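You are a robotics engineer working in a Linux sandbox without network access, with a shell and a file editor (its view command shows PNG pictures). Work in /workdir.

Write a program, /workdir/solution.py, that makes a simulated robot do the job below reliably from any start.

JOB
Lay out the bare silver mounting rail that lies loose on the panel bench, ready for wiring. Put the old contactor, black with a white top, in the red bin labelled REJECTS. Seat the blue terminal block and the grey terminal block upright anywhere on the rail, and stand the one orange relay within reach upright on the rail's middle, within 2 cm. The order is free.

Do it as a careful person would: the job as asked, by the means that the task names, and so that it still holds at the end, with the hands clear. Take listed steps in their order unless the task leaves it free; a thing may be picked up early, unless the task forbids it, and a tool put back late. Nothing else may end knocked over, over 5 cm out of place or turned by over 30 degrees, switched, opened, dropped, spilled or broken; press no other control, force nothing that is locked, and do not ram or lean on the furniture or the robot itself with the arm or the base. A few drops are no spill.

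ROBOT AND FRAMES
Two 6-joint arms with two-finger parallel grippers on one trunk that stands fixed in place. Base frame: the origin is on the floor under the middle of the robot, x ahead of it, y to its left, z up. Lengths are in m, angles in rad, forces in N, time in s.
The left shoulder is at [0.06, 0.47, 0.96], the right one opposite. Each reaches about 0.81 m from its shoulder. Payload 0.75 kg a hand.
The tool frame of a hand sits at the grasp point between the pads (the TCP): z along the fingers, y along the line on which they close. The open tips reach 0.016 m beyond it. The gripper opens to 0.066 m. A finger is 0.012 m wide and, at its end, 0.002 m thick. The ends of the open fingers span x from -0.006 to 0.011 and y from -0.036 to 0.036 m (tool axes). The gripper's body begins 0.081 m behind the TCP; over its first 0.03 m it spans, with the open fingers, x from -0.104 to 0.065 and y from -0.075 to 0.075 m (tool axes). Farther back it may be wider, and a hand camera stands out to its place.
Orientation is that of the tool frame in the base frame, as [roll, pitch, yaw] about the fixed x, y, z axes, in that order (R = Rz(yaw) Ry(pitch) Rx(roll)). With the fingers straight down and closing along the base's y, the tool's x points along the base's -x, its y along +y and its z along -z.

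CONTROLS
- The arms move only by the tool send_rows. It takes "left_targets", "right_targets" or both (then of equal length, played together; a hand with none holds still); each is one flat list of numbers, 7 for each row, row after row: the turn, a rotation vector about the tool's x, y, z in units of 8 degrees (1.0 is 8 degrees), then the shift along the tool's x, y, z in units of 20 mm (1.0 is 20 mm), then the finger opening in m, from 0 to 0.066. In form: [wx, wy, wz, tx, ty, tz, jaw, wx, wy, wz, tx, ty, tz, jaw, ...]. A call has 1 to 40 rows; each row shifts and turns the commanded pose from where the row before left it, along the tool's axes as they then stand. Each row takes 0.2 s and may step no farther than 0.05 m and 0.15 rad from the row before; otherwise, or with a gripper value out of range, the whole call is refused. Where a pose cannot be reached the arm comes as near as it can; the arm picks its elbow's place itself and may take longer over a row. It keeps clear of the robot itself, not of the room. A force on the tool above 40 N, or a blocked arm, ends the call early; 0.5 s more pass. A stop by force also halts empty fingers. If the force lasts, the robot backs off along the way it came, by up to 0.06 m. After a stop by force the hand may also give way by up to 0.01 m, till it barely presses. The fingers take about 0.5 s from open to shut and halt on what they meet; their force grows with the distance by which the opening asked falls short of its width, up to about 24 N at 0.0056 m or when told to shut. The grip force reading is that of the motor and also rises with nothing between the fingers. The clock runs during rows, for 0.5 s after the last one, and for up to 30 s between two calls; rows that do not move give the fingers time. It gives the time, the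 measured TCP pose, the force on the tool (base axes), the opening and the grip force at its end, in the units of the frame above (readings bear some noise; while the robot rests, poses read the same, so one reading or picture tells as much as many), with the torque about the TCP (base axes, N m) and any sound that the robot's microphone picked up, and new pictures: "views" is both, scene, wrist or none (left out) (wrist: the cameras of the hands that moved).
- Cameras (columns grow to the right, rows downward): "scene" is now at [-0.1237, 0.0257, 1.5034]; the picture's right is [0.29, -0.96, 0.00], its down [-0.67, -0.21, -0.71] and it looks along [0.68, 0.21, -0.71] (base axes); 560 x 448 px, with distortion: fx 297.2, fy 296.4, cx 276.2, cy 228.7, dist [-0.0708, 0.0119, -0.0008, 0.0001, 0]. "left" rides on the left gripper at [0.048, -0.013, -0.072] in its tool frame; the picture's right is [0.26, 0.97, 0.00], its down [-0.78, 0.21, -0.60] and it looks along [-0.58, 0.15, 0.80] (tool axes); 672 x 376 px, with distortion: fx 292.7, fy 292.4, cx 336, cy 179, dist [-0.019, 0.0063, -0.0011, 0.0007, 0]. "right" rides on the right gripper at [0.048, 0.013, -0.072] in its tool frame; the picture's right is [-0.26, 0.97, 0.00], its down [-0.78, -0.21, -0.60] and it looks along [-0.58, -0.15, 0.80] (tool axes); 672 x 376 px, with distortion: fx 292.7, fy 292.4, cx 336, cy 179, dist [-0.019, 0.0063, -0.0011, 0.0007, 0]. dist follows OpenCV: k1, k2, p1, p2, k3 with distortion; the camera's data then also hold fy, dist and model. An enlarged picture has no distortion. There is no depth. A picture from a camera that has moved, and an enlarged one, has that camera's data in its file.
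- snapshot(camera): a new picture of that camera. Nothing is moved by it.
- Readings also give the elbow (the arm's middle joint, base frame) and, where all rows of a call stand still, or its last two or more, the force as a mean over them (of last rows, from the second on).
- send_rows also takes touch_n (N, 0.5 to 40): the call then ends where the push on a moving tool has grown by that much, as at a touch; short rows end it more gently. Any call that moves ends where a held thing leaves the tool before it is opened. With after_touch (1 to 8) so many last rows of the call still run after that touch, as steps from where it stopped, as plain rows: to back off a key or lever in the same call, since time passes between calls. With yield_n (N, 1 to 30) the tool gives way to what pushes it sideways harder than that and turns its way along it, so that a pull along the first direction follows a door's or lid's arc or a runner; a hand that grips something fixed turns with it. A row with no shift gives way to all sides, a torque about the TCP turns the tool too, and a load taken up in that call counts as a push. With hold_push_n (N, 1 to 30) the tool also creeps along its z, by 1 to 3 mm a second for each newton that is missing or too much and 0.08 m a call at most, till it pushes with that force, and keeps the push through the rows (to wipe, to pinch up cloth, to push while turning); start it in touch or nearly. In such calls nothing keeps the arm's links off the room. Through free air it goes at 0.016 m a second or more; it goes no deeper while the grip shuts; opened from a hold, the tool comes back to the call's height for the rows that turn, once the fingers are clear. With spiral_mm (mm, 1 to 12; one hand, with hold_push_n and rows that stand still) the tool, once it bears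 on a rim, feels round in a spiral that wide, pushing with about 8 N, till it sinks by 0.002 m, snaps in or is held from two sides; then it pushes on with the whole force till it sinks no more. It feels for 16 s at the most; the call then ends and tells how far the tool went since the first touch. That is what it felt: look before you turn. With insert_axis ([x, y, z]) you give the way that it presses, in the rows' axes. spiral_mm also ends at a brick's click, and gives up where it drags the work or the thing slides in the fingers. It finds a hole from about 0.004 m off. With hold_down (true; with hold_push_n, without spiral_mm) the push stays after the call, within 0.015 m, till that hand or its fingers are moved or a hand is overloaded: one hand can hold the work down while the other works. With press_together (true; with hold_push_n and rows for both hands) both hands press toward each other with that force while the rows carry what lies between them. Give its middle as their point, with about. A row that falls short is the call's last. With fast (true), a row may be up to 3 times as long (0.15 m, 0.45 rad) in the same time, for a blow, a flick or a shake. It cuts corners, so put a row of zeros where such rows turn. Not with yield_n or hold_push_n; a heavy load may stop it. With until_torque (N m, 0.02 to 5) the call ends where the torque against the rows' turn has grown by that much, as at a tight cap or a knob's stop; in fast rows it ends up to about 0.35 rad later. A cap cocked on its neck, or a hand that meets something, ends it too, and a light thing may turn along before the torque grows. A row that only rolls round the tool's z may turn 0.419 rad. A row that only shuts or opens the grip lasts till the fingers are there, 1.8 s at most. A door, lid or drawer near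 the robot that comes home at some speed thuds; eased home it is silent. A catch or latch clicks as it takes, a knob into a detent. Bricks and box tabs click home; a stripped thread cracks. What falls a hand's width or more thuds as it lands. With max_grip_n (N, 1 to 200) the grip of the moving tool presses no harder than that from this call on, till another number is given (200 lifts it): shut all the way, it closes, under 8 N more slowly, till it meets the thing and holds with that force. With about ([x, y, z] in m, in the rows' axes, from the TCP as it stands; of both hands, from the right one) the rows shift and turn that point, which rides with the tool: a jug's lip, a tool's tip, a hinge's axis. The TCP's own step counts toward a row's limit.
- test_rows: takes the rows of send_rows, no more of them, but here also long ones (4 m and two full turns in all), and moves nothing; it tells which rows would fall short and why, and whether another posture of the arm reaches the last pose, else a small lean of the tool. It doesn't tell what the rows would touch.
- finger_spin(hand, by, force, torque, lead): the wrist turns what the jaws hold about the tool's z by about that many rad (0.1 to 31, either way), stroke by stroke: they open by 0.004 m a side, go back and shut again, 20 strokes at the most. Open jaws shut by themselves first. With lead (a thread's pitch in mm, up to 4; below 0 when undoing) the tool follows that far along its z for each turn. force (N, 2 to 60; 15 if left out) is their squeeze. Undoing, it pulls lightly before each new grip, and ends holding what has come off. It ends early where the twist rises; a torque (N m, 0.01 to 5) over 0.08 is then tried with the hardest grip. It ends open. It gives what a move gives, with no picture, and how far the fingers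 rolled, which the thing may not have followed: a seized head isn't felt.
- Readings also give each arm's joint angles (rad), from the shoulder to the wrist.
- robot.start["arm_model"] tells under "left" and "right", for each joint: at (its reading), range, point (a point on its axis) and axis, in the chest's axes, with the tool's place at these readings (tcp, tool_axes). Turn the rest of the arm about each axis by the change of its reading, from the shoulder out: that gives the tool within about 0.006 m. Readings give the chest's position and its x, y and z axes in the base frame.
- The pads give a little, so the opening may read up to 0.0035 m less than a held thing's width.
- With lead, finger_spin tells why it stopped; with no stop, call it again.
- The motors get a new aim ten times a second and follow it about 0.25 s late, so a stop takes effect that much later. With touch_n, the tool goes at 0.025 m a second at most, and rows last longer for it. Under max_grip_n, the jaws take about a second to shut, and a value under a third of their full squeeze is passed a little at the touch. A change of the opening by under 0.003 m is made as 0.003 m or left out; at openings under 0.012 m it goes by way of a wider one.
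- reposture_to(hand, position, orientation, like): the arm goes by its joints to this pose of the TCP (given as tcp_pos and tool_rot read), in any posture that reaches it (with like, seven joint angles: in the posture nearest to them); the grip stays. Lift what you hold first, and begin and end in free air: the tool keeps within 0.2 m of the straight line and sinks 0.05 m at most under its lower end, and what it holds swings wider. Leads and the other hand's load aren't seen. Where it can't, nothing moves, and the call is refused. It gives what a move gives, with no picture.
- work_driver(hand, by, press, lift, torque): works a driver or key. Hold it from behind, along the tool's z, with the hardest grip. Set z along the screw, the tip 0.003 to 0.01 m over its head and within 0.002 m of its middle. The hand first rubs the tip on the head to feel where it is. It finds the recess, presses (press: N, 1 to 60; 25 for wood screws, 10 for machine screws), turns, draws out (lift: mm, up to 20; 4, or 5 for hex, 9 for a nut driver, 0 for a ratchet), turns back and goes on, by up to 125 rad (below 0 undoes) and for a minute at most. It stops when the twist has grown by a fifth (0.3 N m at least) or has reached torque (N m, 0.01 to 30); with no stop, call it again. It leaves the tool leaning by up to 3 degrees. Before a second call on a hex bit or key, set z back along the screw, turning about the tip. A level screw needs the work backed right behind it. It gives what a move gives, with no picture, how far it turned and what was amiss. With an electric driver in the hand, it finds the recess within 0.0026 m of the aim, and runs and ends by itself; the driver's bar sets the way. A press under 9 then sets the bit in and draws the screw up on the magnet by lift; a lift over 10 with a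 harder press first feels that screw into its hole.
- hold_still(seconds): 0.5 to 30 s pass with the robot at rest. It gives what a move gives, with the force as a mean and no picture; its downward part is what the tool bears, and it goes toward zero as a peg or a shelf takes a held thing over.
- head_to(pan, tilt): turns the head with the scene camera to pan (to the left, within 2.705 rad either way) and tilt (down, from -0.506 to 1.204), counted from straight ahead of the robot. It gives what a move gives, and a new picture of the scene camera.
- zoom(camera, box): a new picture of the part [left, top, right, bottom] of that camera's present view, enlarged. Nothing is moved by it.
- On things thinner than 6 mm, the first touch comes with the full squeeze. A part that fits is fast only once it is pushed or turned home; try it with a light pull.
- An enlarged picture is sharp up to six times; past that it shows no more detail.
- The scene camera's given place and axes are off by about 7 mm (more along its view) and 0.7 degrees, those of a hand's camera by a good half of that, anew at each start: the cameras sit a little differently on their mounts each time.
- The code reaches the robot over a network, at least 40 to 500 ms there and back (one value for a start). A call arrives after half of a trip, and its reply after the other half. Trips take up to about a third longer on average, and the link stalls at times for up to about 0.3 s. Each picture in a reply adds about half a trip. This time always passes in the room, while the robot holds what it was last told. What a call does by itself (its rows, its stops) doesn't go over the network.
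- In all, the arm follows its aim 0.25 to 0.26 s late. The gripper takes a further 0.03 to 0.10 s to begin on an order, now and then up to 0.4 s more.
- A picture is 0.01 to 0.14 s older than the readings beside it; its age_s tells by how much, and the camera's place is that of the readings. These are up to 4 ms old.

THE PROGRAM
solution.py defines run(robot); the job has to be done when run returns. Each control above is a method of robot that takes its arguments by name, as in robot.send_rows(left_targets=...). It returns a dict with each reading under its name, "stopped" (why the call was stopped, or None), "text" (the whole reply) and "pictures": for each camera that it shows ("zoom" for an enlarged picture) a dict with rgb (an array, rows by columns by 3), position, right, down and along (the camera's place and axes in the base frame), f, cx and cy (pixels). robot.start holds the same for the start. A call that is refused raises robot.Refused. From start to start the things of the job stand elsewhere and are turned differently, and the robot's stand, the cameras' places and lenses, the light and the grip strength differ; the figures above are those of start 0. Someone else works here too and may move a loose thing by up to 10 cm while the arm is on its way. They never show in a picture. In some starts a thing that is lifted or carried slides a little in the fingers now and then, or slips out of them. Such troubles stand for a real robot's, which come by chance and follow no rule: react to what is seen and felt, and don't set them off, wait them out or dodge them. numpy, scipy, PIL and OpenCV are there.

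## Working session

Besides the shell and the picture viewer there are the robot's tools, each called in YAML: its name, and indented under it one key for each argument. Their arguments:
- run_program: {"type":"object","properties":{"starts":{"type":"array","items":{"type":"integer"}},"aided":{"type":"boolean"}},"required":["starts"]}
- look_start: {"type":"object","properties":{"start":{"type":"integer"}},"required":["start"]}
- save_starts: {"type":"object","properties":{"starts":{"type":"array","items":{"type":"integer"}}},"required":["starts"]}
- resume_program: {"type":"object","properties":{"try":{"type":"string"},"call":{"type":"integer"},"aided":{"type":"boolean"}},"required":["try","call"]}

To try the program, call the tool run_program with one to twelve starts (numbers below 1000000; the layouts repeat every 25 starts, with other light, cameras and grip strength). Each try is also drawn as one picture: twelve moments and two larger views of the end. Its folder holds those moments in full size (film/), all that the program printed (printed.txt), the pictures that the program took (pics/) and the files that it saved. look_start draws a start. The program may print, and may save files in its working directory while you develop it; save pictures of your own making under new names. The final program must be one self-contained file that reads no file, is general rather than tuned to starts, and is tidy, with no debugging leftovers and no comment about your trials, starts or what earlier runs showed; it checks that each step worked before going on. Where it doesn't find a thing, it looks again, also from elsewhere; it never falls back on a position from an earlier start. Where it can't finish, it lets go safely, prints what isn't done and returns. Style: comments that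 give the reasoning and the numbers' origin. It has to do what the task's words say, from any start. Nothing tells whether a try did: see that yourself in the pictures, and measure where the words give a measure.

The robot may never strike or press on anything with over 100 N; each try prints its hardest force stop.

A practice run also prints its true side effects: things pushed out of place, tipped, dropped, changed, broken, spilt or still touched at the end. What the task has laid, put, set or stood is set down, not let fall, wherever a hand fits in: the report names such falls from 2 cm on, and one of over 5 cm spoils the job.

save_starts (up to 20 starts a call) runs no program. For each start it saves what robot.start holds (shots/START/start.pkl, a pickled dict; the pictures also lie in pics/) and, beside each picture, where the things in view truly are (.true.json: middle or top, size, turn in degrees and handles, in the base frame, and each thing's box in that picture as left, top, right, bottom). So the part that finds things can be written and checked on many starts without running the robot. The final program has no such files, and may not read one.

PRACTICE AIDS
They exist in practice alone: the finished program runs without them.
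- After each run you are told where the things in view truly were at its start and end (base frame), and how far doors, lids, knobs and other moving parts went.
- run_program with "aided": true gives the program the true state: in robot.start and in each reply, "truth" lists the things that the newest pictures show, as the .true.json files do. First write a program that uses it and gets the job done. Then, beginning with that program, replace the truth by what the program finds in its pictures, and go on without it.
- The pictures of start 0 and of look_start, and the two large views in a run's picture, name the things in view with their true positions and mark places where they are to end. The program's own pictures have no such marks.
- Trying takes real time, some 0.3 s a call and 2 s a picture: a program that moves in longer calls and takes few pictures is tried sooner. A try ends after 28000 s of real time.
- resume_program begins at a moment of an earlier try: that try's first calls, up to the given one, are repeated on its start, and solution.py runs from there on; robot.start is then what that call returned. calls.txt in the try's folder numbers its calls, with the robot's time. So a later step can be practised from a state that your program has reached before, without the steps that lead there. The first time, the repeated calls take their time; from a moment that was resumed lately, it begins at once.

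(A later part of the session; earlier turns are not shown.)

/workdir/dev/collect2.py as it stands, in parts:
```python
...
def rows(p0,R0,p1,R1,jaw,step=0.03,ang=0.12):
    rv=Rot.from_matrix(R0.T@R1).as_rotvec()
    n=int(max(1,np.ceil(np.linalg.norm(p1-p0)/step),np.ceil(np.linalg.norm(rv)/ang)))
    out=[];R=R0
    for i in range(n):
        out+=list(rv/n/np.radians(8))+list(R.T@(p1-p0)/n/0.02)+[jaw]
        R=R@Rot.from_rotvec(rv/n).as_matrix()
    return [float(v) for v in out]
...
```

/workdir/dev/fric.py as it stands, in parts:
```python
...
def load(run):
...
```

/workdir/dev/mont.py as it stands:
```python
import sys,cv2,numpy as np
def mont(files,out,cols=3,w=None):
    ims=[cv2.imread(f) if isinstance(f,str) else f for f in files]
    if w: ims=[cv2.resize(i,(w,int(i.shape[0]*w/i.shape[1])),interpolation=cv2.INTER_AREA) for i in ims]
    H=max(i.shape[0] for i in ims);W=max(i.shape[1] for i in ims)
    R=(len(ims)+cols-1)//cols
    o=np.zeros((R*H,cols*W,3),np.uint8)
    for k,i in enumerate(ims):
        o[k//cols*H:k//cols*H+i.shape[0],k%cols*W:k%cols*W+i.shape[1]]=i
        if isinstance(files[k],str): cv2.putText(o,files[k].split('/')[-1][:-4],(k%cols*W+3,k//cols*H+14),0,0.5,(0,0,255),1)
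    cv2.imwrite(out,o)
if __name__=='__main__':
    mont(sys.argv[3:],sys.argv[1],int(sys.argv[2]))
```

```bash
cd /workdir; cat src/4_hand.py
```

```text
# ---------------------------------------------------------------- arms and hands

UPPER_ARM, FOREARM, WRIST_TO_TCP = 0.306, 0.300, 0.2       # from the robot's arm model
FULL_REACH = 0.6         # shoulder to wrist, just short of a straight elbow
OPEN = 0.066
NARROWEST_HOLD = 0.009   # fingers that read less hold nothing: the thinnest part is 16 mm
CARRY_STEP, FREE_STEP = 0.02, 0.035                         # longest shift in one row
TRAVEL_GAP = 0.035       # kept from all things on the way; more than the map's and arms' errors


class Trouble(Exception):
    """A step did not go as planned."""


class Slipped(Trouble):
    """The held thing has left the fingers."""


def skin(xs, ys, zs):
    """Points on the surface of a box, at most 18 mm apart."""
    grid = np.array(box(*(np.linspace(low, high, int((high - low) / 0.018) + 2) for low, high in (xs, ys, zs))))
    return grid[((grid == grid.min(0)) | (grid == grid.max(0))).any(1)]


# The gripper in the tool frame, from the given spans and from pictures of it: housing, side bracket,
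# wrist, and the camera (wide enough for either hand's).
HAND_BODY = np.concatenate([
    skin(both(0.025), both(0.08), (-0.11, -0.075)),
    skin((-0.115, -0.06), both(0.025), (-0.145, -0.095)),
    skin((-0.06, 0.025), both(0.03), (-0.17, -0.12)),
    skin((0.042, 0.066), both(0.025), (-0.092, -0.068))])


def hand_gaps(tools, opening, obstacles):
    """For a stack of tool poses, the least room about the fingers and about the gripper's body."""
    fingers = carry(tools, np.concatenate([
        np.linspace(*solid.reshape(2, -1, 3)[:, :4], 3).reshape(-1, 3) for solid in finger_shape(opening).solids]))
    body = carry(tools, HAND_BODY)
    # Height is known best, so fingertips may come closer to the bench than to a thing. The body's
    # points are sparse and its size is less sure, hence its 8 mm of allowance.
    return (np.minimum(obstacles.gap(fingers), 3 * (fingers[..., 2] - BENCH_Z - 0.0015)).min(1),
            np.minimum(obstacles.gap(body), body[..., 2] - BENCH_Z).min(1) - 0.008)


def backed(tools, distance):
    """Tool poses drawn back along the fingers."""
    return tools @ pose_of((0, 0, -distance))


def glide(start, end, shoulder):
    """Close poses from start to end. The heading never swings through the wrist's dead angle."""
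    angles = []
    for pose in (start, end):
        heading, pitch, roll = Rotation.from_matrix(pose[:3, :3] @ FINGERS_DOWN).as_euler("ZYX")
        outward = np.arctan2(*(pose[:2, 3] - shoulder[:2])[::-1])
        angles.append(np.array([outward + wrap(heading - outward), -pitch, roll]))
    count = int(max(norm((end - start)[:3, 3]) / 0.01, np.abs(angles[1] - angles[0]).max() / 0.05)) + 2
    return np.array([pose_of(place, tool_axes(*three)) for place, three in
                     zip(np.linspace(start[:3, 3], end[:3, 3], count), np.linspace(*angles, count))])


class Hand:
    """One arm. Its poses are those of the real hand in the bench's map, not the readings."""

    def __init__(self, robot, side, bench):
        self.robot, self.side, self.bench = robot, side, bench
        self.shoulder = SHOULDERS[side]
        sign = np.sign(self.shoulder[1])
        # Parked, the arm is out of the scene camera's way; the gate leads there round the shoulder.
        self.gate = pose_of((0.38, 0.47 * sign, 1.14), FINGERS_DOWN)
        self.parking = pose_of((0.2, 0.77 * sign, 1.14), tool_axes(65 * DEG * sign, 0))
        self.error = np.eye(4)       # from reading to map, in axes that turn with the arm
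        self.opening = OPEN
        self.held = None             # name of the thing in the fingers
        self.grip = None             # its pose in the tool frame
        self.note(robot.start)
        self.mount = inv(self.reading) @ View(robot.start["pictures"][side]).pose

    def note(self, reply):
        self.reading = pose_of(reply[f"{self.side}_tcp_pos"],
                               Rotation.from_euler("xyz", reply[f"{self.side}_tool_rot"]).as_matrix())
        self.width = reply[f"{self.side}_width"]

    # ------------------------------------------------------------ readings, map and reach

    def arm_frames(self, tools):
        """Frames at the TCP whose x points away from the shoulder; the arm's sag is steady in them."""
        outward = np.arctan2(tools[..., 1, 3] - self.shoulder[1], tools[..., 0, 3] - self.shoulder[0])
        frames = tools.copy()
        frames[..., :3, :3] = turn(outward[..., None] * UP)
        return frames

    @property
    def pose(self):
        frame = self.arm_frames(self.reading)
        return frame @ self.error @ inv(frame) @ self.reading

    def readings_for(self, tools):
        frames = self.arm_frames(tools)
        return frames @ inv(self.error) @ inv(frames) @ tools

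    def wrist_of(self, tools):
        """From the shoulder to the wrist, as the readings will have it."""
        return backed(self.readings_for(tools), WRIST_TO_TCP)[..., :3, 3] - self.shoulder

    def within_reach(self, tools):
        """The poses, each drawn level toward the shoulder as far as it takes to reach it."""
        wrist = self.wrist_of(tools)
        most = np.sqrt(np.maximum(FULL_REACH ** 2 - wrist[..., 2:] ** 2, 0))
        tools = tools.copy()
        tools[..., :2, 3] -= wrist[..., :2] * np.maximum(1 - most / norm(wrist[..., :2], axis=-1, keepdims=True), 0)
        return tools

    def wrist_angles(self, tools):
        """Roll, bend and spin of the wrist for a stack of poses, with the elbow up."""
        wrist, readings = self.wrist_of(tools), self.readings_for(tools)
        distance = np.minimum(norm(wrist, axis=1, keepdims=True), FULL_REACH)
        toward = wrist / norm(wrist, axis=1, keepdims=True)
        elbow_axis = np.cross(UP, toward)
        elbow_axis /= norm(elbow_axis, axis=1, keepdims=True)
        cosine = np.clip((FOREARM ** 2 + distance ** 2 - UPPER_ARM ** 2) / (2 * FOREARM * distance), -1, 1)
        forearm = toward * cosine + np.cross(elbow_axis, toward) * np.sqrt(1 - cosine ** 2)
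        bend_axis = np.cross(forearm, readings[:, :3, 2])
        bend_axis /= norm(bend_axis, axis=1, keepdims=True) + 1e-9
        pairs = (elbow_axis, bend_axis), (forearm, readings[:, :3, 2]), (bend_axis, readings[:, :3, 1])
        return [np.arccos(np.clip((a * b).sum(1), -1, 1)) for a, b in pairs]

    # ------------------------------------------------------------ moving

    def send(self, rows, **options):
        """Play rows of (turn, shift) in the tool's axes; returns the last reply."""
        flat = [float(v) for spin, shift in rows for v in (*spin / (8 * DEG), *shift / 0.02, self.opening)]
        for first in range(0, len(flat), 280):                 # 40 rows a call
            reply = self.robot.send_rows(**{f"{self.side}_targets": flat[first:first + 280]}, **options)
            self.note(reply)
            if self.held and self.width < NARROWEST_HOLD:
                raise Slipped(f"the {self.held} slipped out")
            if reply["stopped"]:
                if "touch_n" in options:
                    break
                raise Trouble(f"the {self.side} arm stopped: {reply['stopped']}")
        return reply

    def follow(self, path, step=None, **options):
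        """Go along close poses that begin at the hand's own, starting and ending gently."""
        step = step or (CARRY_STEP if self.held else FREE_STEP)
        path = self.readings_for(path)
        hops = inv(path[:-1]) @ path[1:]
        # A turn of 0.11 rad counts as one step, which keeps within the 0.15 rad allowed.
        lengths = np.maximum(norm(hops[:, :3, 3], axis=1) / step, norm(turn_vector(hops), axis=1) / 0.11)
        marks = np.concatenate([[0], np.cumsum(lengths + 1e-6)])
        count = int(marks[-1]) + 3
        speeds = np.minimum(np.minimum(np.arange(count) + 1, count - np.arange(count)) / 3, 1)
        places = np.interp(np.cumsum(speeds) / speeds.sum() * marks[-1], marks, np.arange(len(path)))
        rows, last = [], path[0]
        for place in places:
            index = min(int(place), len(hops) - 1)
            share = place - index
            pose = path[index] @ pose_of(share * hops[index, :3, 3], turn(share * turn_vector(hops[index])))
            hop = inv(last) @ pose
            rows.append((turn_vector(hop), hop[:3, 3]))
            last = pose
        return self.send(rows, **options)

    def go(self, *poses, **options):
        stops = [self.pose, *poses]
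        legs = [glide(a, b, self.shoulder) for a, b in zip(stops, stops[1:])]
        path = np.concatenate(legs)
        path[1:] = self.within_reach(path[1:])
        return self.follow(path, **options)

    def home_in(self, pose, **options):
        """Go to a pose and make up for what the soft joints fall short by."""
        for _ in range(4):
            self.go(pose, **options)
            if norm((self.pose - pose)[:3, 3]) < 0.0015 and angle_between(self.pose, pose) < 1.5 * DEG:
                break

    def gaps(self, tools, obstacles):
        """The least room about the hand and what it holds, for a stack of poses."""
        gaps = np.minimum(*hand_gaps(tools, round(self.width, 3), obstacles))
        if self.held:
            load = carry(tools @ self.grip, SHAPES[self.held].frame)
            gaps = np.minimum(gaps, np.minimum(obstacles.gap(load), load[..., 2] - BENCH_Z).min(1))
        return gaps

    def lifted_clear(self, pose, gap):
        """The pose, raised till there is this much room about the hand."""
        poses = self.within_reach(np.array([shifted(pose, rise * UP) for rise in np.arange(0, 0.2, 0.005)]))
        return poses[np.argmax(np.minimum(self.gaps(poses, self.bench.obstacles()), gap))]

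    def travel(self, pose):
        """Up, across and down to a pose, no higher than it takes to keep clear."""
        obstacles, start = self.bench.obstacles(), self.pose
        ends = np.array([start, pose])
        end_gaps = self.gaps(ends, obstacles)
        for height in np.arange(ends[:, 2, 3].min(), 1.16, 0.01):
            over = [shifted(end, max(height - end[2, 3], 0) * UP) for end in ends]
            across = self.within_reach(glide(*over, self.shoulder))
            # Near either end the room may shrink to what there is at that end.
            wanted = end_gaps + 0.4 * norm(across[:, None, :3, 3] - ends[:, :3, 3], axis=2) - 0.003
            if (self.gaps(across, obstacles) >= np.minimum(wanted.min(1), TRAVEL_GAP)).all():
                break
        else:
            over = [shifted(end, max(1.16 - end[2, 3], 0) * UP) for end in ends]
        self.go(*over, pose)

    def is_parked(self):
        return norm((self.reading - self.parking)[:3, 3]) < 0.08

    def come_out(self, pose):
        """Travel to a pose over the bench; from the parking place, by the gate and from above."""
        if self.is_parked():
            self.go(self.gate, shifted(pose, max(1.08 - pose[2, 3], 0) * UP), pose)
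        else:
            self.travel(pose)

    def park(self):
        if not self.is_parked():
            start = self.pose
            by_gate = [self.gate] if abs(start[1, 3]) < 0.55 or start[2, 3] < 1.08 else []
            self.go(shifted(start, max(1.08 - start[2, 3], 0) * UP), *by_gate, self.parking)

    def set_fingers(self, opening):
        self.opening = opening
        self.send([(np.zeros(3), np.zeros(3))] * 4)

    # ------------------------------------------------------------ seeing

    def picture(self):
        """A new picture of the hand camera, with the camera's pose in the tool frame."""
        view = View(self.send([(np.zeros(3), np.zeros(3))], views="wrist")["pictures"][self.side], close=True)
        view.pose = self.mount
        return view

    def calibrate(self):
        """The camera sits some millimetres off its given place: find it by the open fingers."""
        view = self.picture()
        fingers = [(finger_shape(round(self.width, 4)), np.eye(4))]
        fit(view, fingers, {"camera": free_play(0.004, 0.001)}, (30, 20, 10, 6, 3))
        if agreement(view, fingers, 0)[0] > LIKELY:
            self.mount = view.pose

    def find_grip(self, view):
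        """Fit the held thing in the tool frame, since it may have slid; returns the agreement."""
        to_tool = inv(self.pose)
        others = [(finger_shape(round(self.width, 4)), np.eye(4))]
        others += [(shape, to_tool @ pose) for shape, pose in things_of(self.bench.poses)]
        # Flat between the pads, it can shift along them and swing about their axis, but little else.
        play = np.array([0.006, 0.002, 0.006, 0.02, 0.15, 0.02])
        best = refine(view, self.held, self.grip, others, play, (14, 8, 5, 3, 3))
        if best[0] < SURE:
            for swing in np.array([0, 12, -12, 24, -24, 40, -40]) * DEG:
                guess = pose_of(axes=turn((0, swing, 0))) @ self.grip
                things = [(SHAPES[self.held], guess)] + others
                line = outline(view, things, 0)
                if line is not None:
                    guess = fit(view, things, {0: play}, (), [0], shift=best_shift(view, line, 60, 3)[0])[0][1]
                    found = refine(view, self.held, guess, others, play, (20, 12, 8, 5, 3, 3))
                    best = found if found[0] > best[0] + 0.05 else best
        if best[0] > LIKELY - 0.1:
            self.grip = best[1]
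        return best[0]

    def look(self, focus=None, far=False, strict=False):
        """Find the hand in the map by its camera, chiefly by the focus (else by what shows best).

        From afar the estimate may be off by 40 mm and 6 degrees (the errors of the scene camera and
        of the arm together); after a first look, by a few millimetres. It is trouble if the focus is
        not where the map has it, or, when strict, any other thing near it.
        """
        view = self.picture()
        if self.held:
            self.find_grip(view)
        names, guess = list(self.bench.poses), self.pose
        first = things_of(self.bench.poses) + [(finger_shape(round(self.width, 4)), guess)]
        if self.held:
            first.append((SHAPES[self.held], guess @ self.grip))
        riding, pivot = range(len(names), len(first)), guess[:3, 3]
        view.pose = guess @ self.mount
        lines = [outline(view, first, k) for k in range(len(names))]
        chief = names.index(focus) if focus else np.argmax([len(line.points) if line else 0 for line in lines])
        shifts = [None]
        if lines[chief]:
            depth = np.median(view.project(carry(first[chief][1], lines[chief].points))[1])
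            radius = int(view.focal[0] * (0.045 if far else 0.015) / depth)
            shifts.insert(0 if far else 1, best_shift(view, lines[chief], radius, 2 + radius // 40)[0])
        camera_play = {"camera": free_play(0.012, 0.04) if far else free_play(0.004, 0.012)}
        play = {**camera_play, **{k: level_play(0.002, 0.03) for k in range(len(names))}}
        fits = []
        for shift in shifts:
            view.pose, things = guess @ self.mount, first
            if shift is not None:
                things = fit(view, things, camera_play, (12,), [chief], riding, pivot, shift)
            things = fit(view, things, play, (20, 12, 8, 5, 3, 3)[0 if far else 1:], None, riding, pivot)
            matches = {name: agreement(view, things, k) for k, name in enumerate(names)}
            scores = {name: score for name, (score, count) in matches.items() if count >= 25}
            fits.append((scores.get(names[chief], 0) + np.mean([*scores.values()] or [0]), scores, things, view.pose))
            if fits[-1][0] > 2 * SURE:
                break
        _, scores, things, view.pose = max(fits, key=lambda found: found[0])
        if scores.get(names[chief], 0) < LIKELY:
            if focus:
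                raise Trouble(f"the {focus} is not where it was")
            return
        for name, score in scores.items():
            if strict and score < 0.3 and norm(self.bench.poses[name][:3, 3] - pivot) < 0.25:
                raise Trouble(f"the {name} is not where it was")
        frame = self.arm_frames(self.reading)
        self.error = inv(frame) @ view.pose @ inv(self.mount) @ inv(self.reading) @ frame
        self.bench.poses.update({name: things[names.index(name)][1] for name in scores if scores[name] > LIKELY})
```

```bash
cd /workdir; cat src/5_plan.py src/6_job.py; cat dev/hook.py dev/util.py
```

```text
# ---------------------------------------------------------------- planning
# A cost of about 1 is a slight drawback; inf rules a choice out.

PAD_X = 0.003            # the pads' middle, along the tool's x
FINGER_ROOM = 0.024      # the fingers open this much wider than the thing
BY_WAY_COST = 14         # for setting a thing down on the way and taking it anew
MAX_LEAN = 66 * DEG      # of the fingers, from straight down; the camera's clearance often allows less

# tool: its pose in the thing's frame. skew: how far the closing fingers are to turn the thing first.
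Grasp = namedtuple("Grasp", "tool width cost skew", defaults=(0, 0))

# Where a part can be gripped: the axis along which the fingers close, the point between them, the
# width there, and a cost. A block's ends leave only 5 mm of room a side; its top and shoulders
# give a little more reach. The contactor hangs best from high up, unless it lies on its side.
BLOCK_GRIPS = [(1, (0, 0, 0.025), 0.016, 0), (0, (0, 0, 0.016), 0.056, 5), (1, (0, 0, 0.034), 0.016, 2),
               (1, (0.015, 0, 0.029), 0.016, 4), (1, (-0.015, 0, 0.029), 0.016, 4)]
GRIPS = {
    "blue block": BLOCK_GRIPS, "grey block": BLOCK_GRIPS,
    "relay": [(axis, (0, 0, height), 0.035, cost) for axis in (0, 1) for height, cost in ((0.03, 0), (0.04, 2))],
    "contactor": [(0, (0, 0, 0.058), 0.044, 0), (1, (0, 0, 0.066), 0.041, 1), (0, (0, 0, 0.038), 0.044, 1)],
}


@lru_cache(maxsize=None)
def grasps_for(name):
    """Each grip from all round its axis, and with the pads' middle or (costlier) their very tips."""
    grasps = []
    for axis, point, width, cost in GRIPS[name]:
        # Only something thin turns readily between closing fingers.
        skews = (0, 15, -15, 30, -30) if width < 0.02 and point[0] == 0 else (0,)
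        for heading in np.array([0, np.pi]) + (np.pi / 2 if axis == 0 else 0):
            for tilt in np.arange(-180, 180, 7.5) * DEG:
                for depth, extra in ((0.006, 0), (0.010, 2), (0.014, 8)):
                    tool = pose_of(point, tool_axes(heading, tilt)) @ pose_of((-PAD_X, 0, -depth))
                    grasps += [Grasp(tool, width, cost + extra + abs(skew) / 4, skew * DEG) for skew in skews]
    return grasps


def tool_at(pose, grasp):
    """The tool's pose for taking a thing that stands at pose."""
    return pose_of(pose[:3, 3], turn(grasp.skew * UP) @ pose[:3, :3]) @ grasp.tool


def opening_for(grasp):
    return min(grasp.width + FINGER_ROOM + 0.03 * abs(grasp.skew), OPEN)


def crowding(gap, least, ample):
    return np.where(gap < least, np.inf, 8 * ramp(gap, ample, least) ** 2)


def station_costs(hand, name, poses, grasps, obstacles, taking=False):
    """The cost of having the thing in each grasp (columns) at each of its poses (rows)."""
    if taking:
        tools = np.array([tool_at(pose, grasp) for pose in poses for grasp in grasps])
    else:
        tools = (poses[:, None] @ np.array([grasp.tool for grasp in grasps])).reshape(-1, 4, 4)
    station, which = np.divmod(np.arange(len(tools)), len(grasps))
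    costs = np.full(len(tools), np.inf)
    live = np.flatnonzero((lean_of(tools @ pose_of(axes=FINGERS_DOWN)) < MAX_LEAN) & (np.abs(tools[:, 2, 1]) < 0.35))
    if not len(live):
        return costs.reshape(len(poses), -1)
    tools = tools[live]
    # The arm must also reach the pose from which it comes down: into the bin, from over its wall.
    levels = carry(poses, SHAPES[name].corners)[..., 2].min(1)
    above = backed(tools, 0.015)
    above[:, 2, 3] += np.where(np.abs(levels - BENCH_Z - BIN_FLOOR) < 0.001, 0.075, 0.02)[station[live]]
    reach = np.maximum(norm(hand.wrist_of(tools), axis=1), norm(hand.wrist_of(above), axis=1))
    roll, bend, spin = hand.wrist_angles(tools)
    middles = carry(poses, SHAPES[name].middle[None])[station[live], 0]
    cost = (np.where(reach > FULL_REACH, np.inf, 6 * ramp(reach, 0.565, FULL_REACH) ** 2)
            + np.where((bend > 2.05) | (bend < 0.35) | (roll > 1.6) | (spin > 2.7), np.inf, 0.3 * spin)
            + 3 * (lean_of(tools @ pose_of(axes=FINGERS_DOWN)) / MAX_LEAN) ** 2
            + 60 * norm((middles - carry(tools, [(PAD_X, 0, 0.006)])[:, 0])[:, :2], axis=1))    # it would swing
    openings = np.array([opening_for(grasp) for grasp in grasps])[which[live]]
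    for opening in np.unique(openings):
        chosen = np.flatnonzero((openings == opening) & np.isfinite(cost))
        for part in np.array_split(chosen, len(chosen) // 1000 + 1) if len(chosen) else ():
            fingers, body = np.min([hand_gaps(backed(tools[part], back), opening, obstacles)
                                    for back in (0, 0.02, 0.04)], axis=0)
            cost[part] += crowding(fingers, 0.003, 0.018) + crowding(body, 0.002, 0.03)
    costs[live] = cost
    return costs.reshape(len(poses), -1)


def room_costs(name, poses, obstacles, least, ample):
    """The cost of how near the thing itself comes to others at each pose."""
    points = carry(poses, SHAPES[name].frame)
    return crowding(obstacles.gap(points, above=points[..., 2].min() + 0.003).min(1), least, ample)


def goals_for(name, bench, axes, obstacles):
    """The poses in which the job wants a thing (now lying with these axes), and their costs."""
    if name == "contactor":
        rests = [(UPRIGHT, 0)] + ([(axes, 4)] if axes[2, 2] < 0.5 else [])
        choices = [
            (resting(name, turn(yaw * UP) @ rest, x, y, BIN_FLOOR), cost)
            for rest, cost in rests for yaw in np.arange(0, 360, 15) * DEG
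            for x in np.linspace(-0.032, 0.032, 5) for y in np.linspace(-0.04, 0.04, 5)]
    elif name == "relay":
        choices = [(pose_of(RAIL_TOP * UP, turn(quarter * np.pi / 2 * UP)), 0) for quarter in range(4)]
    else:
        # Blocks stand across the rail, as they are wired, between the relay's place and an end.
        choices = [
            (pose_of((side * along, 0, RAIL_TOP), turn(facing * np.pi / 2 * UP)), cost)
            for along, cost in ((0.05, 4), (0.06, 1), (0.07, 0), (0.078, 1.5))
            for side in (1, -1) for facing in (1, -1)]
    poses = bench.poses[BASES[name]] @ np.array([pose for pose, _ in choices])
    costs = np.array([cost for _, cost in choices]) + room_costs(name, poses, obstacles, 0.008, 0.025)
    return poses[np.isfinite(costs)], costs[np.isfinite(costs)]


def spots_for(name, bench, axes, obstacles):
    """Poses on free mat, well in from the bench's edge, and their costs. An upended thing is laid flat."""
    free = (distance_to(~bench.top) > 0.05) & IN_REACH & (obstacles.gap(GRID) > 0.045)
    rests = [(UPRIGHT, 0)] + ([(rest.axes, 10) for rest in RESTS[name][1:-1]] if axes[2, 2] < 0.5 else [])
    choices = [(resting(name, turn(yaw * UP) @ rest, x, y), cost) for x, y, _ in GRID[::12, ::12][free[::12, ::12]]
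               for rest, cost in rests for yaw in np.arange(0, 360, 20) * DEG]
    if not choices:
        return np.zeros((0, 4, 4)), np.zeros(0)
    poses = np.array([pose for pose, _ in choices])
    costs = np.array([cost for _, cost in choices]) + room_costs(name, poses, obstacles, 0.02, 0.05)
    return poses[np.isfinite(costs)], costs[np.isfinite(costs)]


Move = namedtuple("Move", "cost hand grasp goal base")     # base: the bin or rail, None for a spot


class Planner:
    """Chooses how to move one thing from where it is: straight to a goal, or to a spot on the way."""

    def __init__(self, name, pose, bench, hands):
        self.name, self.pose, self.bench, self.hands = name, pose, bench, hands
        self.obstacles = bench.obstacles(without=name)
        self.grasps = grasps_for(name)
        self.goals = goals_for(name, bench, levelled(pose), self.obstacles)

    def costs(self, hand, poses, grasps, taking=False):
        return station_costs(hand, self.name, poses, grasps, self.obstacles, taking)

    def best_of(self, starts, poses, pose_costs, base=None):
        """The cheapest move to one of the poses; starts lists (hand, grasps, their costs so far)."""
        best = Move(np.inf, None, None, None, None)
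        ways = 4 * norm((poses - self.pose)[:, :2, 3], axis=1)
        for hand, grasps, so_far in starts:
            if len(grasps) and len(poses):
                total = self.costs(hand, poses, grasps) + so_far + (pose_costs + ways)[:, None]
                row, column = np.unravel_index(total.argmin(), total.shape)
                if total[row, column] < best.cost:
                    best = Move(total[row, column], hand, grasps[column], poses[row], base)
        return best

    def onward_costs(self, spots):
        """For each spot, the cost of the best move from there to a goal."""
        goals, goal_costs = self.goals
        if not len(goals):
            return np.full(len(spots), 60.0)
        # With no such move, a spot nearer to the goal is still some gain.
        onward = 60 + 40 * norm(spots[:, :2, 3] - goals[:, :2, 3].mean(0), axis=1)
        plain = [grasp for grasp in self.grasps if grasp.cost <= 5 and not grasp.skew]
        for hand in self.hands:
            ends = (self.costs(hand, goals, plain) + goal_costs[:, None]).min(0) + [grasp.cost for grasp in plain]
            good = [k for k in np.argsort(ends)[:12] if np.isfinite(ends[k])]
            if good:
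                from_spots = self.costs(hand, spots, [plain[k] for k in good])
                onward = np.minimum(onward, (from_spots + ends[good]).min(1))
        return onward

    def choose(self, starts):
        direct = self.best_of(starts, *self.goals, BASES[self.name])
        if direct.cost < BY_WAY_COST + 8:
            return direct
        spots, costs = spots_for(self.name, self.bench, levelled(self.pose), self.obstacles)
        if not len(spots):
            return direct
        by_way = self.best_of(starts, spots, costs + BY_WAY_COST + self.onward_costs(spots))
        return by_way if by_way.cost < direct.cost else direct

    def from_bench(self, failed=()):
        """The best move with any hand and grasp; tool poses like those that failed cost more."""
        starts = []
        for hand in self.hands:
            costs = self.costs(hand, self.pose[None], self.grasps, taking=True)[0]
            for k in np.flatnonzero(np.isfinite(costs)):
                costs[k] += self.grasps[k].cost + 3 * sum(
                    angle_between(tool_at(self.pose, self.grasps[k]), tool) < 25 * DEG for tool in failed)
            good = [k for k in np.argsort(costs)[:60] if np.isfinite(costs[k])]
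            starts.append((hand, [self.grasps[k] for k in good], costs[good]))
        return self.choose(starts)

    def in_hand(self, hand):
        """The best move for a thing as the hand now holds it."""
        return self.choose([(hand, [Grasp(inv(hand.grip), hand.width)], 0)])


# ---------------------------------------------------------------- the job

MOST_MOVES = 24          # four things take four to seven; the rest is for mishaps
HOVER = 0.012            # the last look before setting down is from this high


class Job:
    def __init__(self, robot):
        self.bench = Bench(robot)
        self.hands = [Hand(robot, side, self.bench) for side in SHOULDERS]
        self.failed = {name: [] for name in BASES}       # the tool poses of takes that went wrong

    def planner(self, name, pose):
        return Planner(name, pose, self.bench, self.hands)

    def take(self, name, hand, grasp):
        """Close in on a thing in three steps, looking after each; grip it and lift it clear."""
        def target():
            tool = tool_at(self.bench.poses[name], grasp)
            if norm(hand.within_reach(tool) - tool) > 0.004:
                raise Trouble(f"the {name} is farther than it seemed")
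            return tool

        hand.opening = opening_for(grasp)
        # Drawn back and toward the camera's side, the hand has the thing in the picture's middle.
        hand.come_out(hand.lifted_clear(target() @ pose_of((0.025, 0, -0.09)), 0.04))
        hand.look(name, far=True, strict=not self.failed[name])
        hand.travel(backed(target(), 0.045))
        hand.look(name)
        hand.home_in(backed(target(), 0.03))
        hand.look(name)
        for _ in range(3):
            hand.home_in(target(), step=0.008)
            hand.look(name)
            if norm((hand.pose - target())[:3, 3]) < 0.0025:
                break
        hand.set_fingers(0)
        # The pads give, so the opening reads up to 3.5 mm less than the width.
        if not -0.005 < hand.width - grasp.width < 0.003:
            hand.set_fingers(opening_for(grasp))
            raise Trouble(f"the fingers did not close squarely on the {name}")
        hand.held, hand.grip = name, inv(grasp.tool)
        del self.bench.poses[name]
        hand.go(shifted(backed(hand.pose, 0.01), 0.02 * UP), step=0.008)
        hand.find_grip(hand.picture())

    def set_down(self, hand, move):
        """Bring the held thing over its goal, line it up by sight, lower it till it bears, let go."""
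        anchor = self.bench.poses[move.base] if move.base else np.eye(4)
        relative = inv(anchor) @ move.goal

        def goal():
            return self.bench.poses[move.base] @ relative if move.base else move.goal

        def target(height):
            return shifted(goal() @ inv(hand.grip), height * UP)

        far = target(0.05) if move.base == "bin" else backed(target(0), 0.05)
        hand.travel(hand.lifted_clear(far, 0.025))
        hand.look(move.base, far=True)
        hand.travel(target(2 * HOVER))
        hand.look(move.base)
        for _ in range(3):
            hand.home_in(target(HOVER), step=0.008)
            hand.look(move.base)
            if norm((hand.pose - target(HOVER))[:3, 3]) < 0.002:
                break
        hand.go(target(-0.005), step=0.003, touch_n=5)
        hand.look(move.base)
        self.let_go(hand)

    def let_go(self, hand):
        name, hand.held = hand.held, None
        self.bench.poses[name] = resting(name, levelled(hand.pose @ hand.grip), *middle_of(name, hand.pose @ hand.grip)[:2])
        hand.set_fingers(min(hand.width + FINGER_ROOM, OPEN))
        hand.go(shifted(backed(hand.pose, 0.035), 0.02 * UP), step=0.01)

    def move(self, name, move):
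        hand, origin = move.hand, self.bench.poses[name]
        self.take(name, hand, move.grasp)
        self.set_down(hand, self.planner(name, origin).in_hand(hand))

    def next_move(self):
        for name in BASES:
            if name in self.bench.poses and BASES[name] in self.bench.poses and not self.bench.is_done(name):
                move = self.planner(name, self.bench.poses[name]).from_bench(self.failed[name])
                if move.hand:
                    return name, move
        return None, None

    def do(self):
        for hand in self.hands:
            hand.park()
            hand.calibrate()
        self.bench.aim()
        for _ in range(MOST_MOVES):
            self.bench.survey()
            name, move = self.next_move()
            if not name:
                break
            try:
                self.move(name, move)
            except Trouble as trouble:
                print(trouble)
                self.failed[name].append(move.hand.pose)
                if isinstance(trouble, Slipped):
                    self.let_go(move.hand)
                if move.hand.held:
                    return
            move.hand.park()


def run(robot):
    Job(robot).do()


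# ================= DEV HOOKS =================
import time as _t, pickle as _pk, traceback as _tb
np.set_printoptions(precision=1, suppress=True, linewidth=200)
_LOG = open("dev.txt", "w"); _N = [0]; _LAST = {}
def _p(*a): print(*a, file=_LOG, flush=True)
def _draw(view, things, tag):
    im = np.clip(view.rgb[:, :, ::-1], 0, 255).astype(np.uint8).copy()
    for k in range(len(things)):
        o = outline(view, things, k)
        if o is None: continue
        t, ok = find_edges(view, o, 3)
        for uv, g, tt in zip(o.pixels, ok, t):
            cv2.circle(im, tuple(int(v) for v in uv.round()), 1, (0, 255, 255) if g and abs(tt) < 1.5 else (255, 0, 255), -1)
    _N[0] += 1; cv2.imwrite(f"v{_N[0]:03d}_{tag}.jpg", im); return _N[0]
def _wrap(cls, name):
    def deco(f):
        old = getattr(cls, name)
        setattr(cls, name, lambda self, *a, **k: f(old, self, *a, **k))
    return deco
def _yaw(T): return np.degrees(np.arctan2(T[1, 0], T[0, 0]))
@_wrap(Hand, "picture")
def _(old, self):
    _LAST["view"] = old(self); return _LAST["view"]
@_wrap(Hand, "look")
def _(old, self, focus=None, **k):
    p0, g0, ok = self.pose, self.grip, False
    state = ({a: b for a, b in vars(self).items() if a not in ("robot", "bench")}, dict(self.bench.poses), focus, k)
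    try:
        r = old(self, focus, **k); ok = True; return r
    finally:
        v = _LAST["view"]; T = v.pose @ inv(self.mount)
        th = things_of(self.bench.poses) + [(finger_shape(round(self.width, 4)), T)] + ([(SHAPES[self.held], T @ self.grip)] if self.held else [])
        n = _draw(v, th, "look"); names = list(self.bench.poses) + ["fing", "held"]
        pic = dict(_LAST["reply"]["pictures"][self.side]); pic["rgb"] = cv2.imencode(".png", pic["rgb"])[1]
        _pk.dump((state, pic, {a: b for a, b in _LAST["reply"].items() if a != "pictures"}), open(f"look{n:03d}.pkl", "wb"))
        sc = " ".join(f"{names[i][:4]}{s:.2f}/{c}" for i in range(len(th)) for s, c in [agreement(v, th, i)] if c >= 15)
        _p(f"  look{n} {focus} {'far' if k.get('far') else ''} {'' if ok else 'FAIL'} dp", (T - p0)[:3, 3] * 1e3, "dr", np.degrees(turn_vector(T @ inv(p0))), sc,
           *(("dgrip", (self.grip - g0)[:3, 3] * 1e3, np.degrees(turn_vector(self.grip @ inv(g0))), f"low {(lowest_of(self.held, T @ self.grip) - BENCH_Z) * 1e3:.1f} lean {np.degrees(lean_of(T @ self.grip)):.1f}") if self.held else ()))
@_wrap(Hand, "calibrate")
def _(old, self):
    m = self.mount; old(self); _p("calib", self.side, (self.mount - m)[:3, 3] * 1e3)
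@_wrap(Hand, "follow")
def _(old, self, path, *a, **k):
    r = old(self, path, *a, **k)
    _p(f"    go {norm((path[-1] - path[0])[:3, 3]) * 1e3:.0f}mm miss", (self.pose - path[-1])[:3, 3] * 1e3, f"{np.degrees(angle_between(self.pose, path[-1])):.1f}deg F", r[self.side + "_force"], r["stopped"] or "", f"t={r['t']:.0f}",
       "SHORT" if "short" in r["text"] else "")
    return r
@_wrap(Hand, "set_fingers")
def _(old, self, o, *a, **k):
    old(self, o, *a, **k); _p(f"  fingers {o * 1e3:.0f} -> {self.width * 1e3:.1f}")
@_wrap(Bench, "overview")
def _(old, self):
    _LAST["ov"] = old(self); return _LAST["ov"]
@_wrap(Bench, "survey")
def _(old, self):
    t = _t.time(); sc = old(self); n = _draw(_LAST["ov"], things_of(self.poses), "survey")
    _p(f"survey{n}", " | ".join(f"{k[:4]} {sc[k]:.2f} {T[0,3]*1e3:.0f},{T[1,3]*1e3:.0f},{(lowest_of(k,T)-BENCH_Z)*1e3:.0f} y{_yaw(T):.0f} l{np.degrees(lean_of(T)):.0f}{' DONE' if k in BASES and self.is_done(k) else ''}" for k, T in self.poses.items()), "MISSING" if len(self.poses) < 6 else "", f"{_t.time() - t:.0f}s")
    _pk.dump((self.poses, self.top, self.clutter), open(f"map{n:03d}.pkl", "wb")); return sc
@_wrap(Job, "move")
def _(old, self, name, m):
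    T = tool_at(self.bench.poses[name], m.grasp)
    _p(f"MOVE {name} {m.hand.side} cost {m.cost:.1f} w{m.grasp.width * 1e3:.0f} gc{m.grasp.cost:.0f} skew {np.degrees(m.grasp.skew):.0f} tilt {-np.degrees(np.arcsin(T[2, 0])):.0f} reach {norm(m.hand.wrist_of(T)):.3f} -> {m.base}", m.goal[:2, 3] * 1e3)
    try: return old(self, name, m)
    except Trouble as e: _p("TROUBLE", e); raise
@_wrap(Job, "set_down")
def _(old, self, hand, m):
    _p(f" SET cost {m.cost:.1f} {m.base}", m.goal[:2, 3] * 1e3 if m.hand else None)
    try: return old(self, hand, m)
    except Trouble as e: _p(" TROUBLE(set)", e); raise
_J = []
class _Spy:
    def __init__(s, r): s.r = r; s.start = r.start
    def __getattr__(s, n): return getattr(s.r, n)
    def send_rows(s, **k):
        r = s.r.send_rows(**k); _LAST["reply"] = r
        _J.append((k, {a: b for a, b in r.items() if a != "pictures"})); return r
_run = run
def run(robot):
    try: _run(_Spy(robot))
    except Exception: _p(_tb.format_exc()); raise
    finally: _pk.dump(({a: b for a, b in robot.start.items() if a != "pictures"}, _J), open("rows.pkl", "wb"))
import sys,pickle,glob,time,json; sys.path.insert(0,'/workdir/dev')
from sol import *
from mont import mont
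np.set_printoptions(precision=1,suppress=True,linewidth=170)
def truth_poses(tr):
    out={};bl=[]
    for t in tr:
        c=t.get('centre',t.get('top')); n=t['name']
        if n not in('contactor','terminal block','mounting rail','relay','rejects bin','picking bin'): continue
        T=pose_of((c[0],c[1],BENCH_Z),turn((0,0,np.radians(t['yaw']))))
        if n=='terminal block': bl.append(T)
        else: out[{'mounting rail':'rail','rejects bin':'bin','picking bin':'bin'}.get(n,n)]=T
    if len(bl)==2: out['blue block'],out['grey block']=bl
    return out
def draw(view,things,scale=1):
    im=cv2.resize(np.clip(view.rgb[:,:,::-1],0,255).astype(np.uint8),None,fx=scale,fy=scale,interpolation=cv2.INTER_CUBIC)
    for k in range(len(things)):
        o=outline(view,things,k)
        if o is None: continue
        t,ok=find_edges(view,o,3)
        for uv,g,tt in zip(o.pixels,ok,t):
            p=((uv+0.5)*scale-0.5).round().astype(int)
            cv2.circle(im,tuple(int(v) for v in p),1,(0,255,255) if g and abs(tt)<1.5 else (255,0,255),-1)
    return im
def yaw(T): return np.degrees(np.arctan2(T[1,0],T[0,0]))
def replay(f):
    (state,poses,focus,k),pic,reply=pickle.load(open(f,'rb'))
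    pic=dict(pic); pic['rgb']=cv2.imdecode(pic['rgb'],1)
    class R:
        start={'head pan, tilt':[0,0]}
        def send_rows(**k): return {**reply,'pictures':{state['side']:pic}}
    b=Bench(R); b.poses=poses
    h=Hand.__new__(Hand); vars(h).update(state); h.robot=R; h.bench=b
    def picture():
        h.note(reply); h.v=View(pic,close=True); h.v.pose=h.mount; return h.v
    h.picture=picture
    return h,focus,k
def shown(h):
    T=h.v.pose@inv(h.mount)
    return things_of(h.bench.poses)+[(finger_shape(round(h.width,4)),T)]+([(SHAPES[h.held],T@h.grip)] if h.held else [])
```

```bash
cd /workdir; ls runs | tail -20; cat dev/fric.py; cat dev/t3.py; cat dev/x1.py; python3 - <<'E'
import pickle,glob,numpy as np
f=sorted(glob.glob('runs/009*12*/rows.pkl')+glob.glob('runs/009*12*/*/rows.pkl'))
print(f)
s,J=pickle.load(open(f[0],'rb'))
print(s.keys()); import pprint; pprint.pprint(s['arm_model']['left'],width=200)
print(J[5][1]['text'])
E
```

```text
005_start7
006_start25
006_start26
006_start27
006_start28
006_start29
006_start30
006_start31
006_start33
006_start34
006_start35
006_start36
006_start37
007_start12
007_start23
008_start23
009_start12
009_start23
009_start5
010_start23
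from util import *
def fk(model,q,chest):
    T=np.eye(4); ax=[];pt=[]
    for at,point,axis,a in zip(model['at'],model['point'],model['axis'],q):
        A=T[:3,:3]@axis; P=carry(T,np.array(point)); ax.append(A);pt.append(P+chest)
        T=pose_of(P,turn(A*(a-at)))@pose_of(-P)@T
    return carry(T,np.array(model['tcp']))+chest,np.array(ax),np.array(pt)
def load(run):
    st,J=pickle.load(open(run+'/rows.pkl','rb')); out={'left':[],'right':[]}
    rd=lambda r,h:pose_of(r[h+'_tcp_pos'],Rotation.from_euler('xyz',r[h+'_tool_rot']).as_matrix())
    cmd={h:rd(st,h) for h in out}; bad={h:0 for h in out}
    for k,r in J:
        h='left' if 'left_targets' in k else 'right'
        for row in np.reshape(k[h+'_targets'],(-1,7)): cmd[h]=cmd[h]@pose_of(row[3:6]*.02,turn(row[:3]*8*DEG))
        R=rd(r,h)
        if 'commanded pose is now' in r['text']: cmd[h]=R
        elif r['stopped'] or 'short' in r['text']: bad[h]=1
        q=np.array(r[h+'_joint angles']); p,ax,pt=fk(st['arm_model'][h],q,np.array(st['chest position']))
        I=[0,1,3,4,5,6]; Jm=np.vstack([np.cross(ax,R[:3,3]-pt).T,ax.T])[:,I]
        e=np.r_[(cmd[h]-R)[:3,3],turn_vector(cmd[h][:3,:3]@R[:3,:3].T)]
        tau=Jm.T@np.r_[r[h+'_force'],r[h+'_moment']]
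        out[h].append((q[I],np.linalg.solve(Jm,e),e,tau,r[h+'_width'],bad[h]))
    return st,out
def plot(y,col,W=600,H=150):
    im=np.full((H,W,3),255,np.uint8); m=np.abs(y).max()*1.1+1e-9
    P=np.c_[np.linspace(25,W-5,len(y)),H/2-y/m*H/2].astype(int)
    cv2.line(im,(0,H//2),(W,H//2),(200,200,200)); cv2.polylines(im,[P.astype(np.int32)],False,(150,150,150))
    for p,c in zip(P,col): cv2.circle(im,tuple(int(v) for v in p),2,c,-1)
    cv2.putText(im,f'{m:.0f}',(0,12),0,.45,(0,0,0)); cv2.line(im,(0,H-1),(W,H-1),(0,0,0)); return im
if __name__=='__main__':
    cols=[]
    for c,(run,h) in enumerate((('009_start12','left'),('009_start23','left'),('009_start23','right'))):
        st,o=load('../runs/'+run); o=o[h]
        q,d,e,tau=(np.array([x[i] for x in o]) for i in range(4)); ok=np.array([not x[5] for x in o]); print([(np.round(np.polyfit(d[ok,j],tau[ok,j],1),2).tolist(),round(np.corrcoef(d[ok,j],tau[ok,j])[0,1],2)) for j in range(6)], np.abs(d[ok]).max(0)*1e3)
        cols.append(np.vstack([plot(tau[:,j]*100,[(0,0,255) if v>.003 else (255,0,0) if v<-.003 else (120,120,120) for v in np.diff(q[:,j],prepend=q[0,j])]) for j in range(6)]))
    cv2.imwrite('a.png',np.hstack(cols))
from util import *
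ims=[]
for n in (25,26,29):
    h,focus,k=replay(f'../runs/009_start23/look{n:03d}.pkl'); v=h.picture()
    if n==25: g0=h.grip
    others=[(finger_shape(round(h.width,4)),np.eye(4))]+[(s,inv(h.pose)@p) for s,p in things_of(h.bench.poses)]
    play=np.array([0.006,0.002,0.006,0.02,0.15,0.02]); o=''
    for sw in (-24,-12,0,6,12,24):
        sc,g=refine(v,'relay',pose_of(axes=turn((0,sw*DEG,0)))@g0,others,play,(20,12,8,5,3,3))
        o+=f' {sw}:{sc:.2f}/{np.degrees(turn_vector(g@inv(g0)))[1]:.1f}'
    print(n,o)
for n in (25,26,27,28,29,30):
    h,focus,k=replay(f'../runs/009_start23/look{n:03d}.pkl'); p0=h.pose
    if n>25: h.error=E; h.bench.poses=P; h.grip=G; p0=h.pose
    h.look(focus,**k); E,P,G=h.error,h.bench.poses,h.grip
    print(n,(h.pose-p0)[:3,3]*1e3,np.degrees(turn_vector(h.pose@inv(p0))),'relay',(inv(P['rail'])@h.pose@G)[:3,3]*1e3); ims.append(draw(h.v,shown(h)))
mont(ims[::2],'a.png',3)
# contactor in the bin
P,top,cl=pickle.load(open('../runs/009_start23/map031.pkl','rb'))
f=sorted(glob.glob('../runs/009_start23/pics/*zoom.json')); print([x[-13:-10] for x in f])

def run(robot):
    robot=_Spy(robot); b=Bench(robot); h=Hand(robot,"right",b); Hand(robot,"left",b).park()
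    h.go(pose_of((0.47,-0.1,1.03),tool_axes(0.9,0.6)))
    R=h.reading[:3,:3]; out=np.array([np.cos(.73),np.sin(.73),0]); tan=np.cross(UP,out)
    def mv(*ds,still=0): h.send([(np.zeros(3),R.T@d) for d in ds]+[(np.zeros(3),np.zeros(3))]*still)
    for d in (UP,out,tan):
        for s in (1,-1,1):
            for k in range(8): mv(s*d*0.004)
        mv(*[-d*0.004]*8)
    for k in range(3): mv(*[UP*0.004]*8); mv(UP*0); mv(UP*0,still=6); mv(*[-UP*0.004]*8); mv(UP*0)
    for k in range(2): mv(UP*0.032); mv(-UP*0.032)
    _pk.dump(({a: b for a, b in robot.start.items() if a != "pictures"}, _J), open("rows.pkl", "wb"))
['runs/009_start12/rows.pkl']
dict_keys(['stopped', 'text', 't', 'left_tcp_pos', 'left_tool_rot', 'left_force', 'left_moment', 'left_width', 'left_gripper_force', 'left_joint angles', 'left_elbow', 'right_tcp_pos', 'right_tool_rot', 'right_force', 'right_moment', 'right_width', 'right_gripper_force', 'right_joint angles', 'right_elbow', 'chest position', 'chest axes', 'head pan, tilt', 'arm_model'])
{'at': [0.05986, -0.25883, 0.0, 1.65352, -0.00122, 1.75475, 0.0569],
 'axis': [[0.0, 0.0, -1.0], [0.0598, 0.9982, 0.0], [0.0, 0.0, 0.0], [0.0598, 0.9982, 0.0], [-0.9828, 0.0589, -0.175], [0.0596, 0.9982, 0.0012], [0.0079, -0.0017, 1.0]],
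 'point': [[0.06, 0.47, -0.048], [0.06, 0.47, 0.0], [0.06, 0.47, 0.0], [0.0408, 0.4711, 0.3053], [0.2374, 0.4594, 0.3403], [0.3357, 0.4535, 0.3578], [0.3349, 0.4537, 0.253]],
 'range': [[-3.05433, 3.05433], [-1.81514, 1.22173], [0.0, 0.0], [0.03491, 3.10669], [-3.05433, 3.05433], [-1.8326, 2.19911], [-3.05433, 3.05433]],
 'slides': [False, False, False, False, False, False, False],
 'tcp': [0.3342, 0.4538, 0.158],
 'tool_axes': [[-1.0, 0.002, 0.0071], [0.002, 1.0, 0.0017], [-0.0071, 0.0017, -1.0]]}
t: 24.2
left_tcp_pos: [0.5402, 0.3286, 0.9897]
left_tool_rot: [-3.096, -0.022, 1.59]
left_force: [24.5, -7.1, 6.0]
left_mean force: [25.78, -7.47, 4.78]
left_moment: [0.01, 0.3, 0.07]
left_width: 0.066
left_gripper_force: 0.1
left_joint angles: [0.29, 0.564, 0.0, 0.981, -0.009, 1.646, -1.262]
left_elbow: [0.2621, 0.41, 1.182]
right_tcp_pos: [0.1995, -0.7696, 1.1392]
right_tool_rot: [3.129, -0.007, 2.011]
right_force: [-2.0, 3.8, -1.7]
right_mean force: [-1.99, 3.98, -2.37]
right_moment: [-0.15, -0.02, 0.01]
right_width: 0.066
right_gripper_force: 0.0
right_joint angles: [-1.141, -0.059, 0.0, 1.375, 0.012, 1.834, -0.009]
right_elbow: [0.0769, -0.508, 1.263]
left joints allow a turn about the tool's z of: [1.745, -4.189]
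chest position: [-0.0, 0.0001, 0.9601]
chest axes: [[1.0, 0.0, 0.0], [0.0, 1.0, 0.0], [0.0, 0.0, 1.0]]
head pan, tilt: [0.618, 0.798]
```

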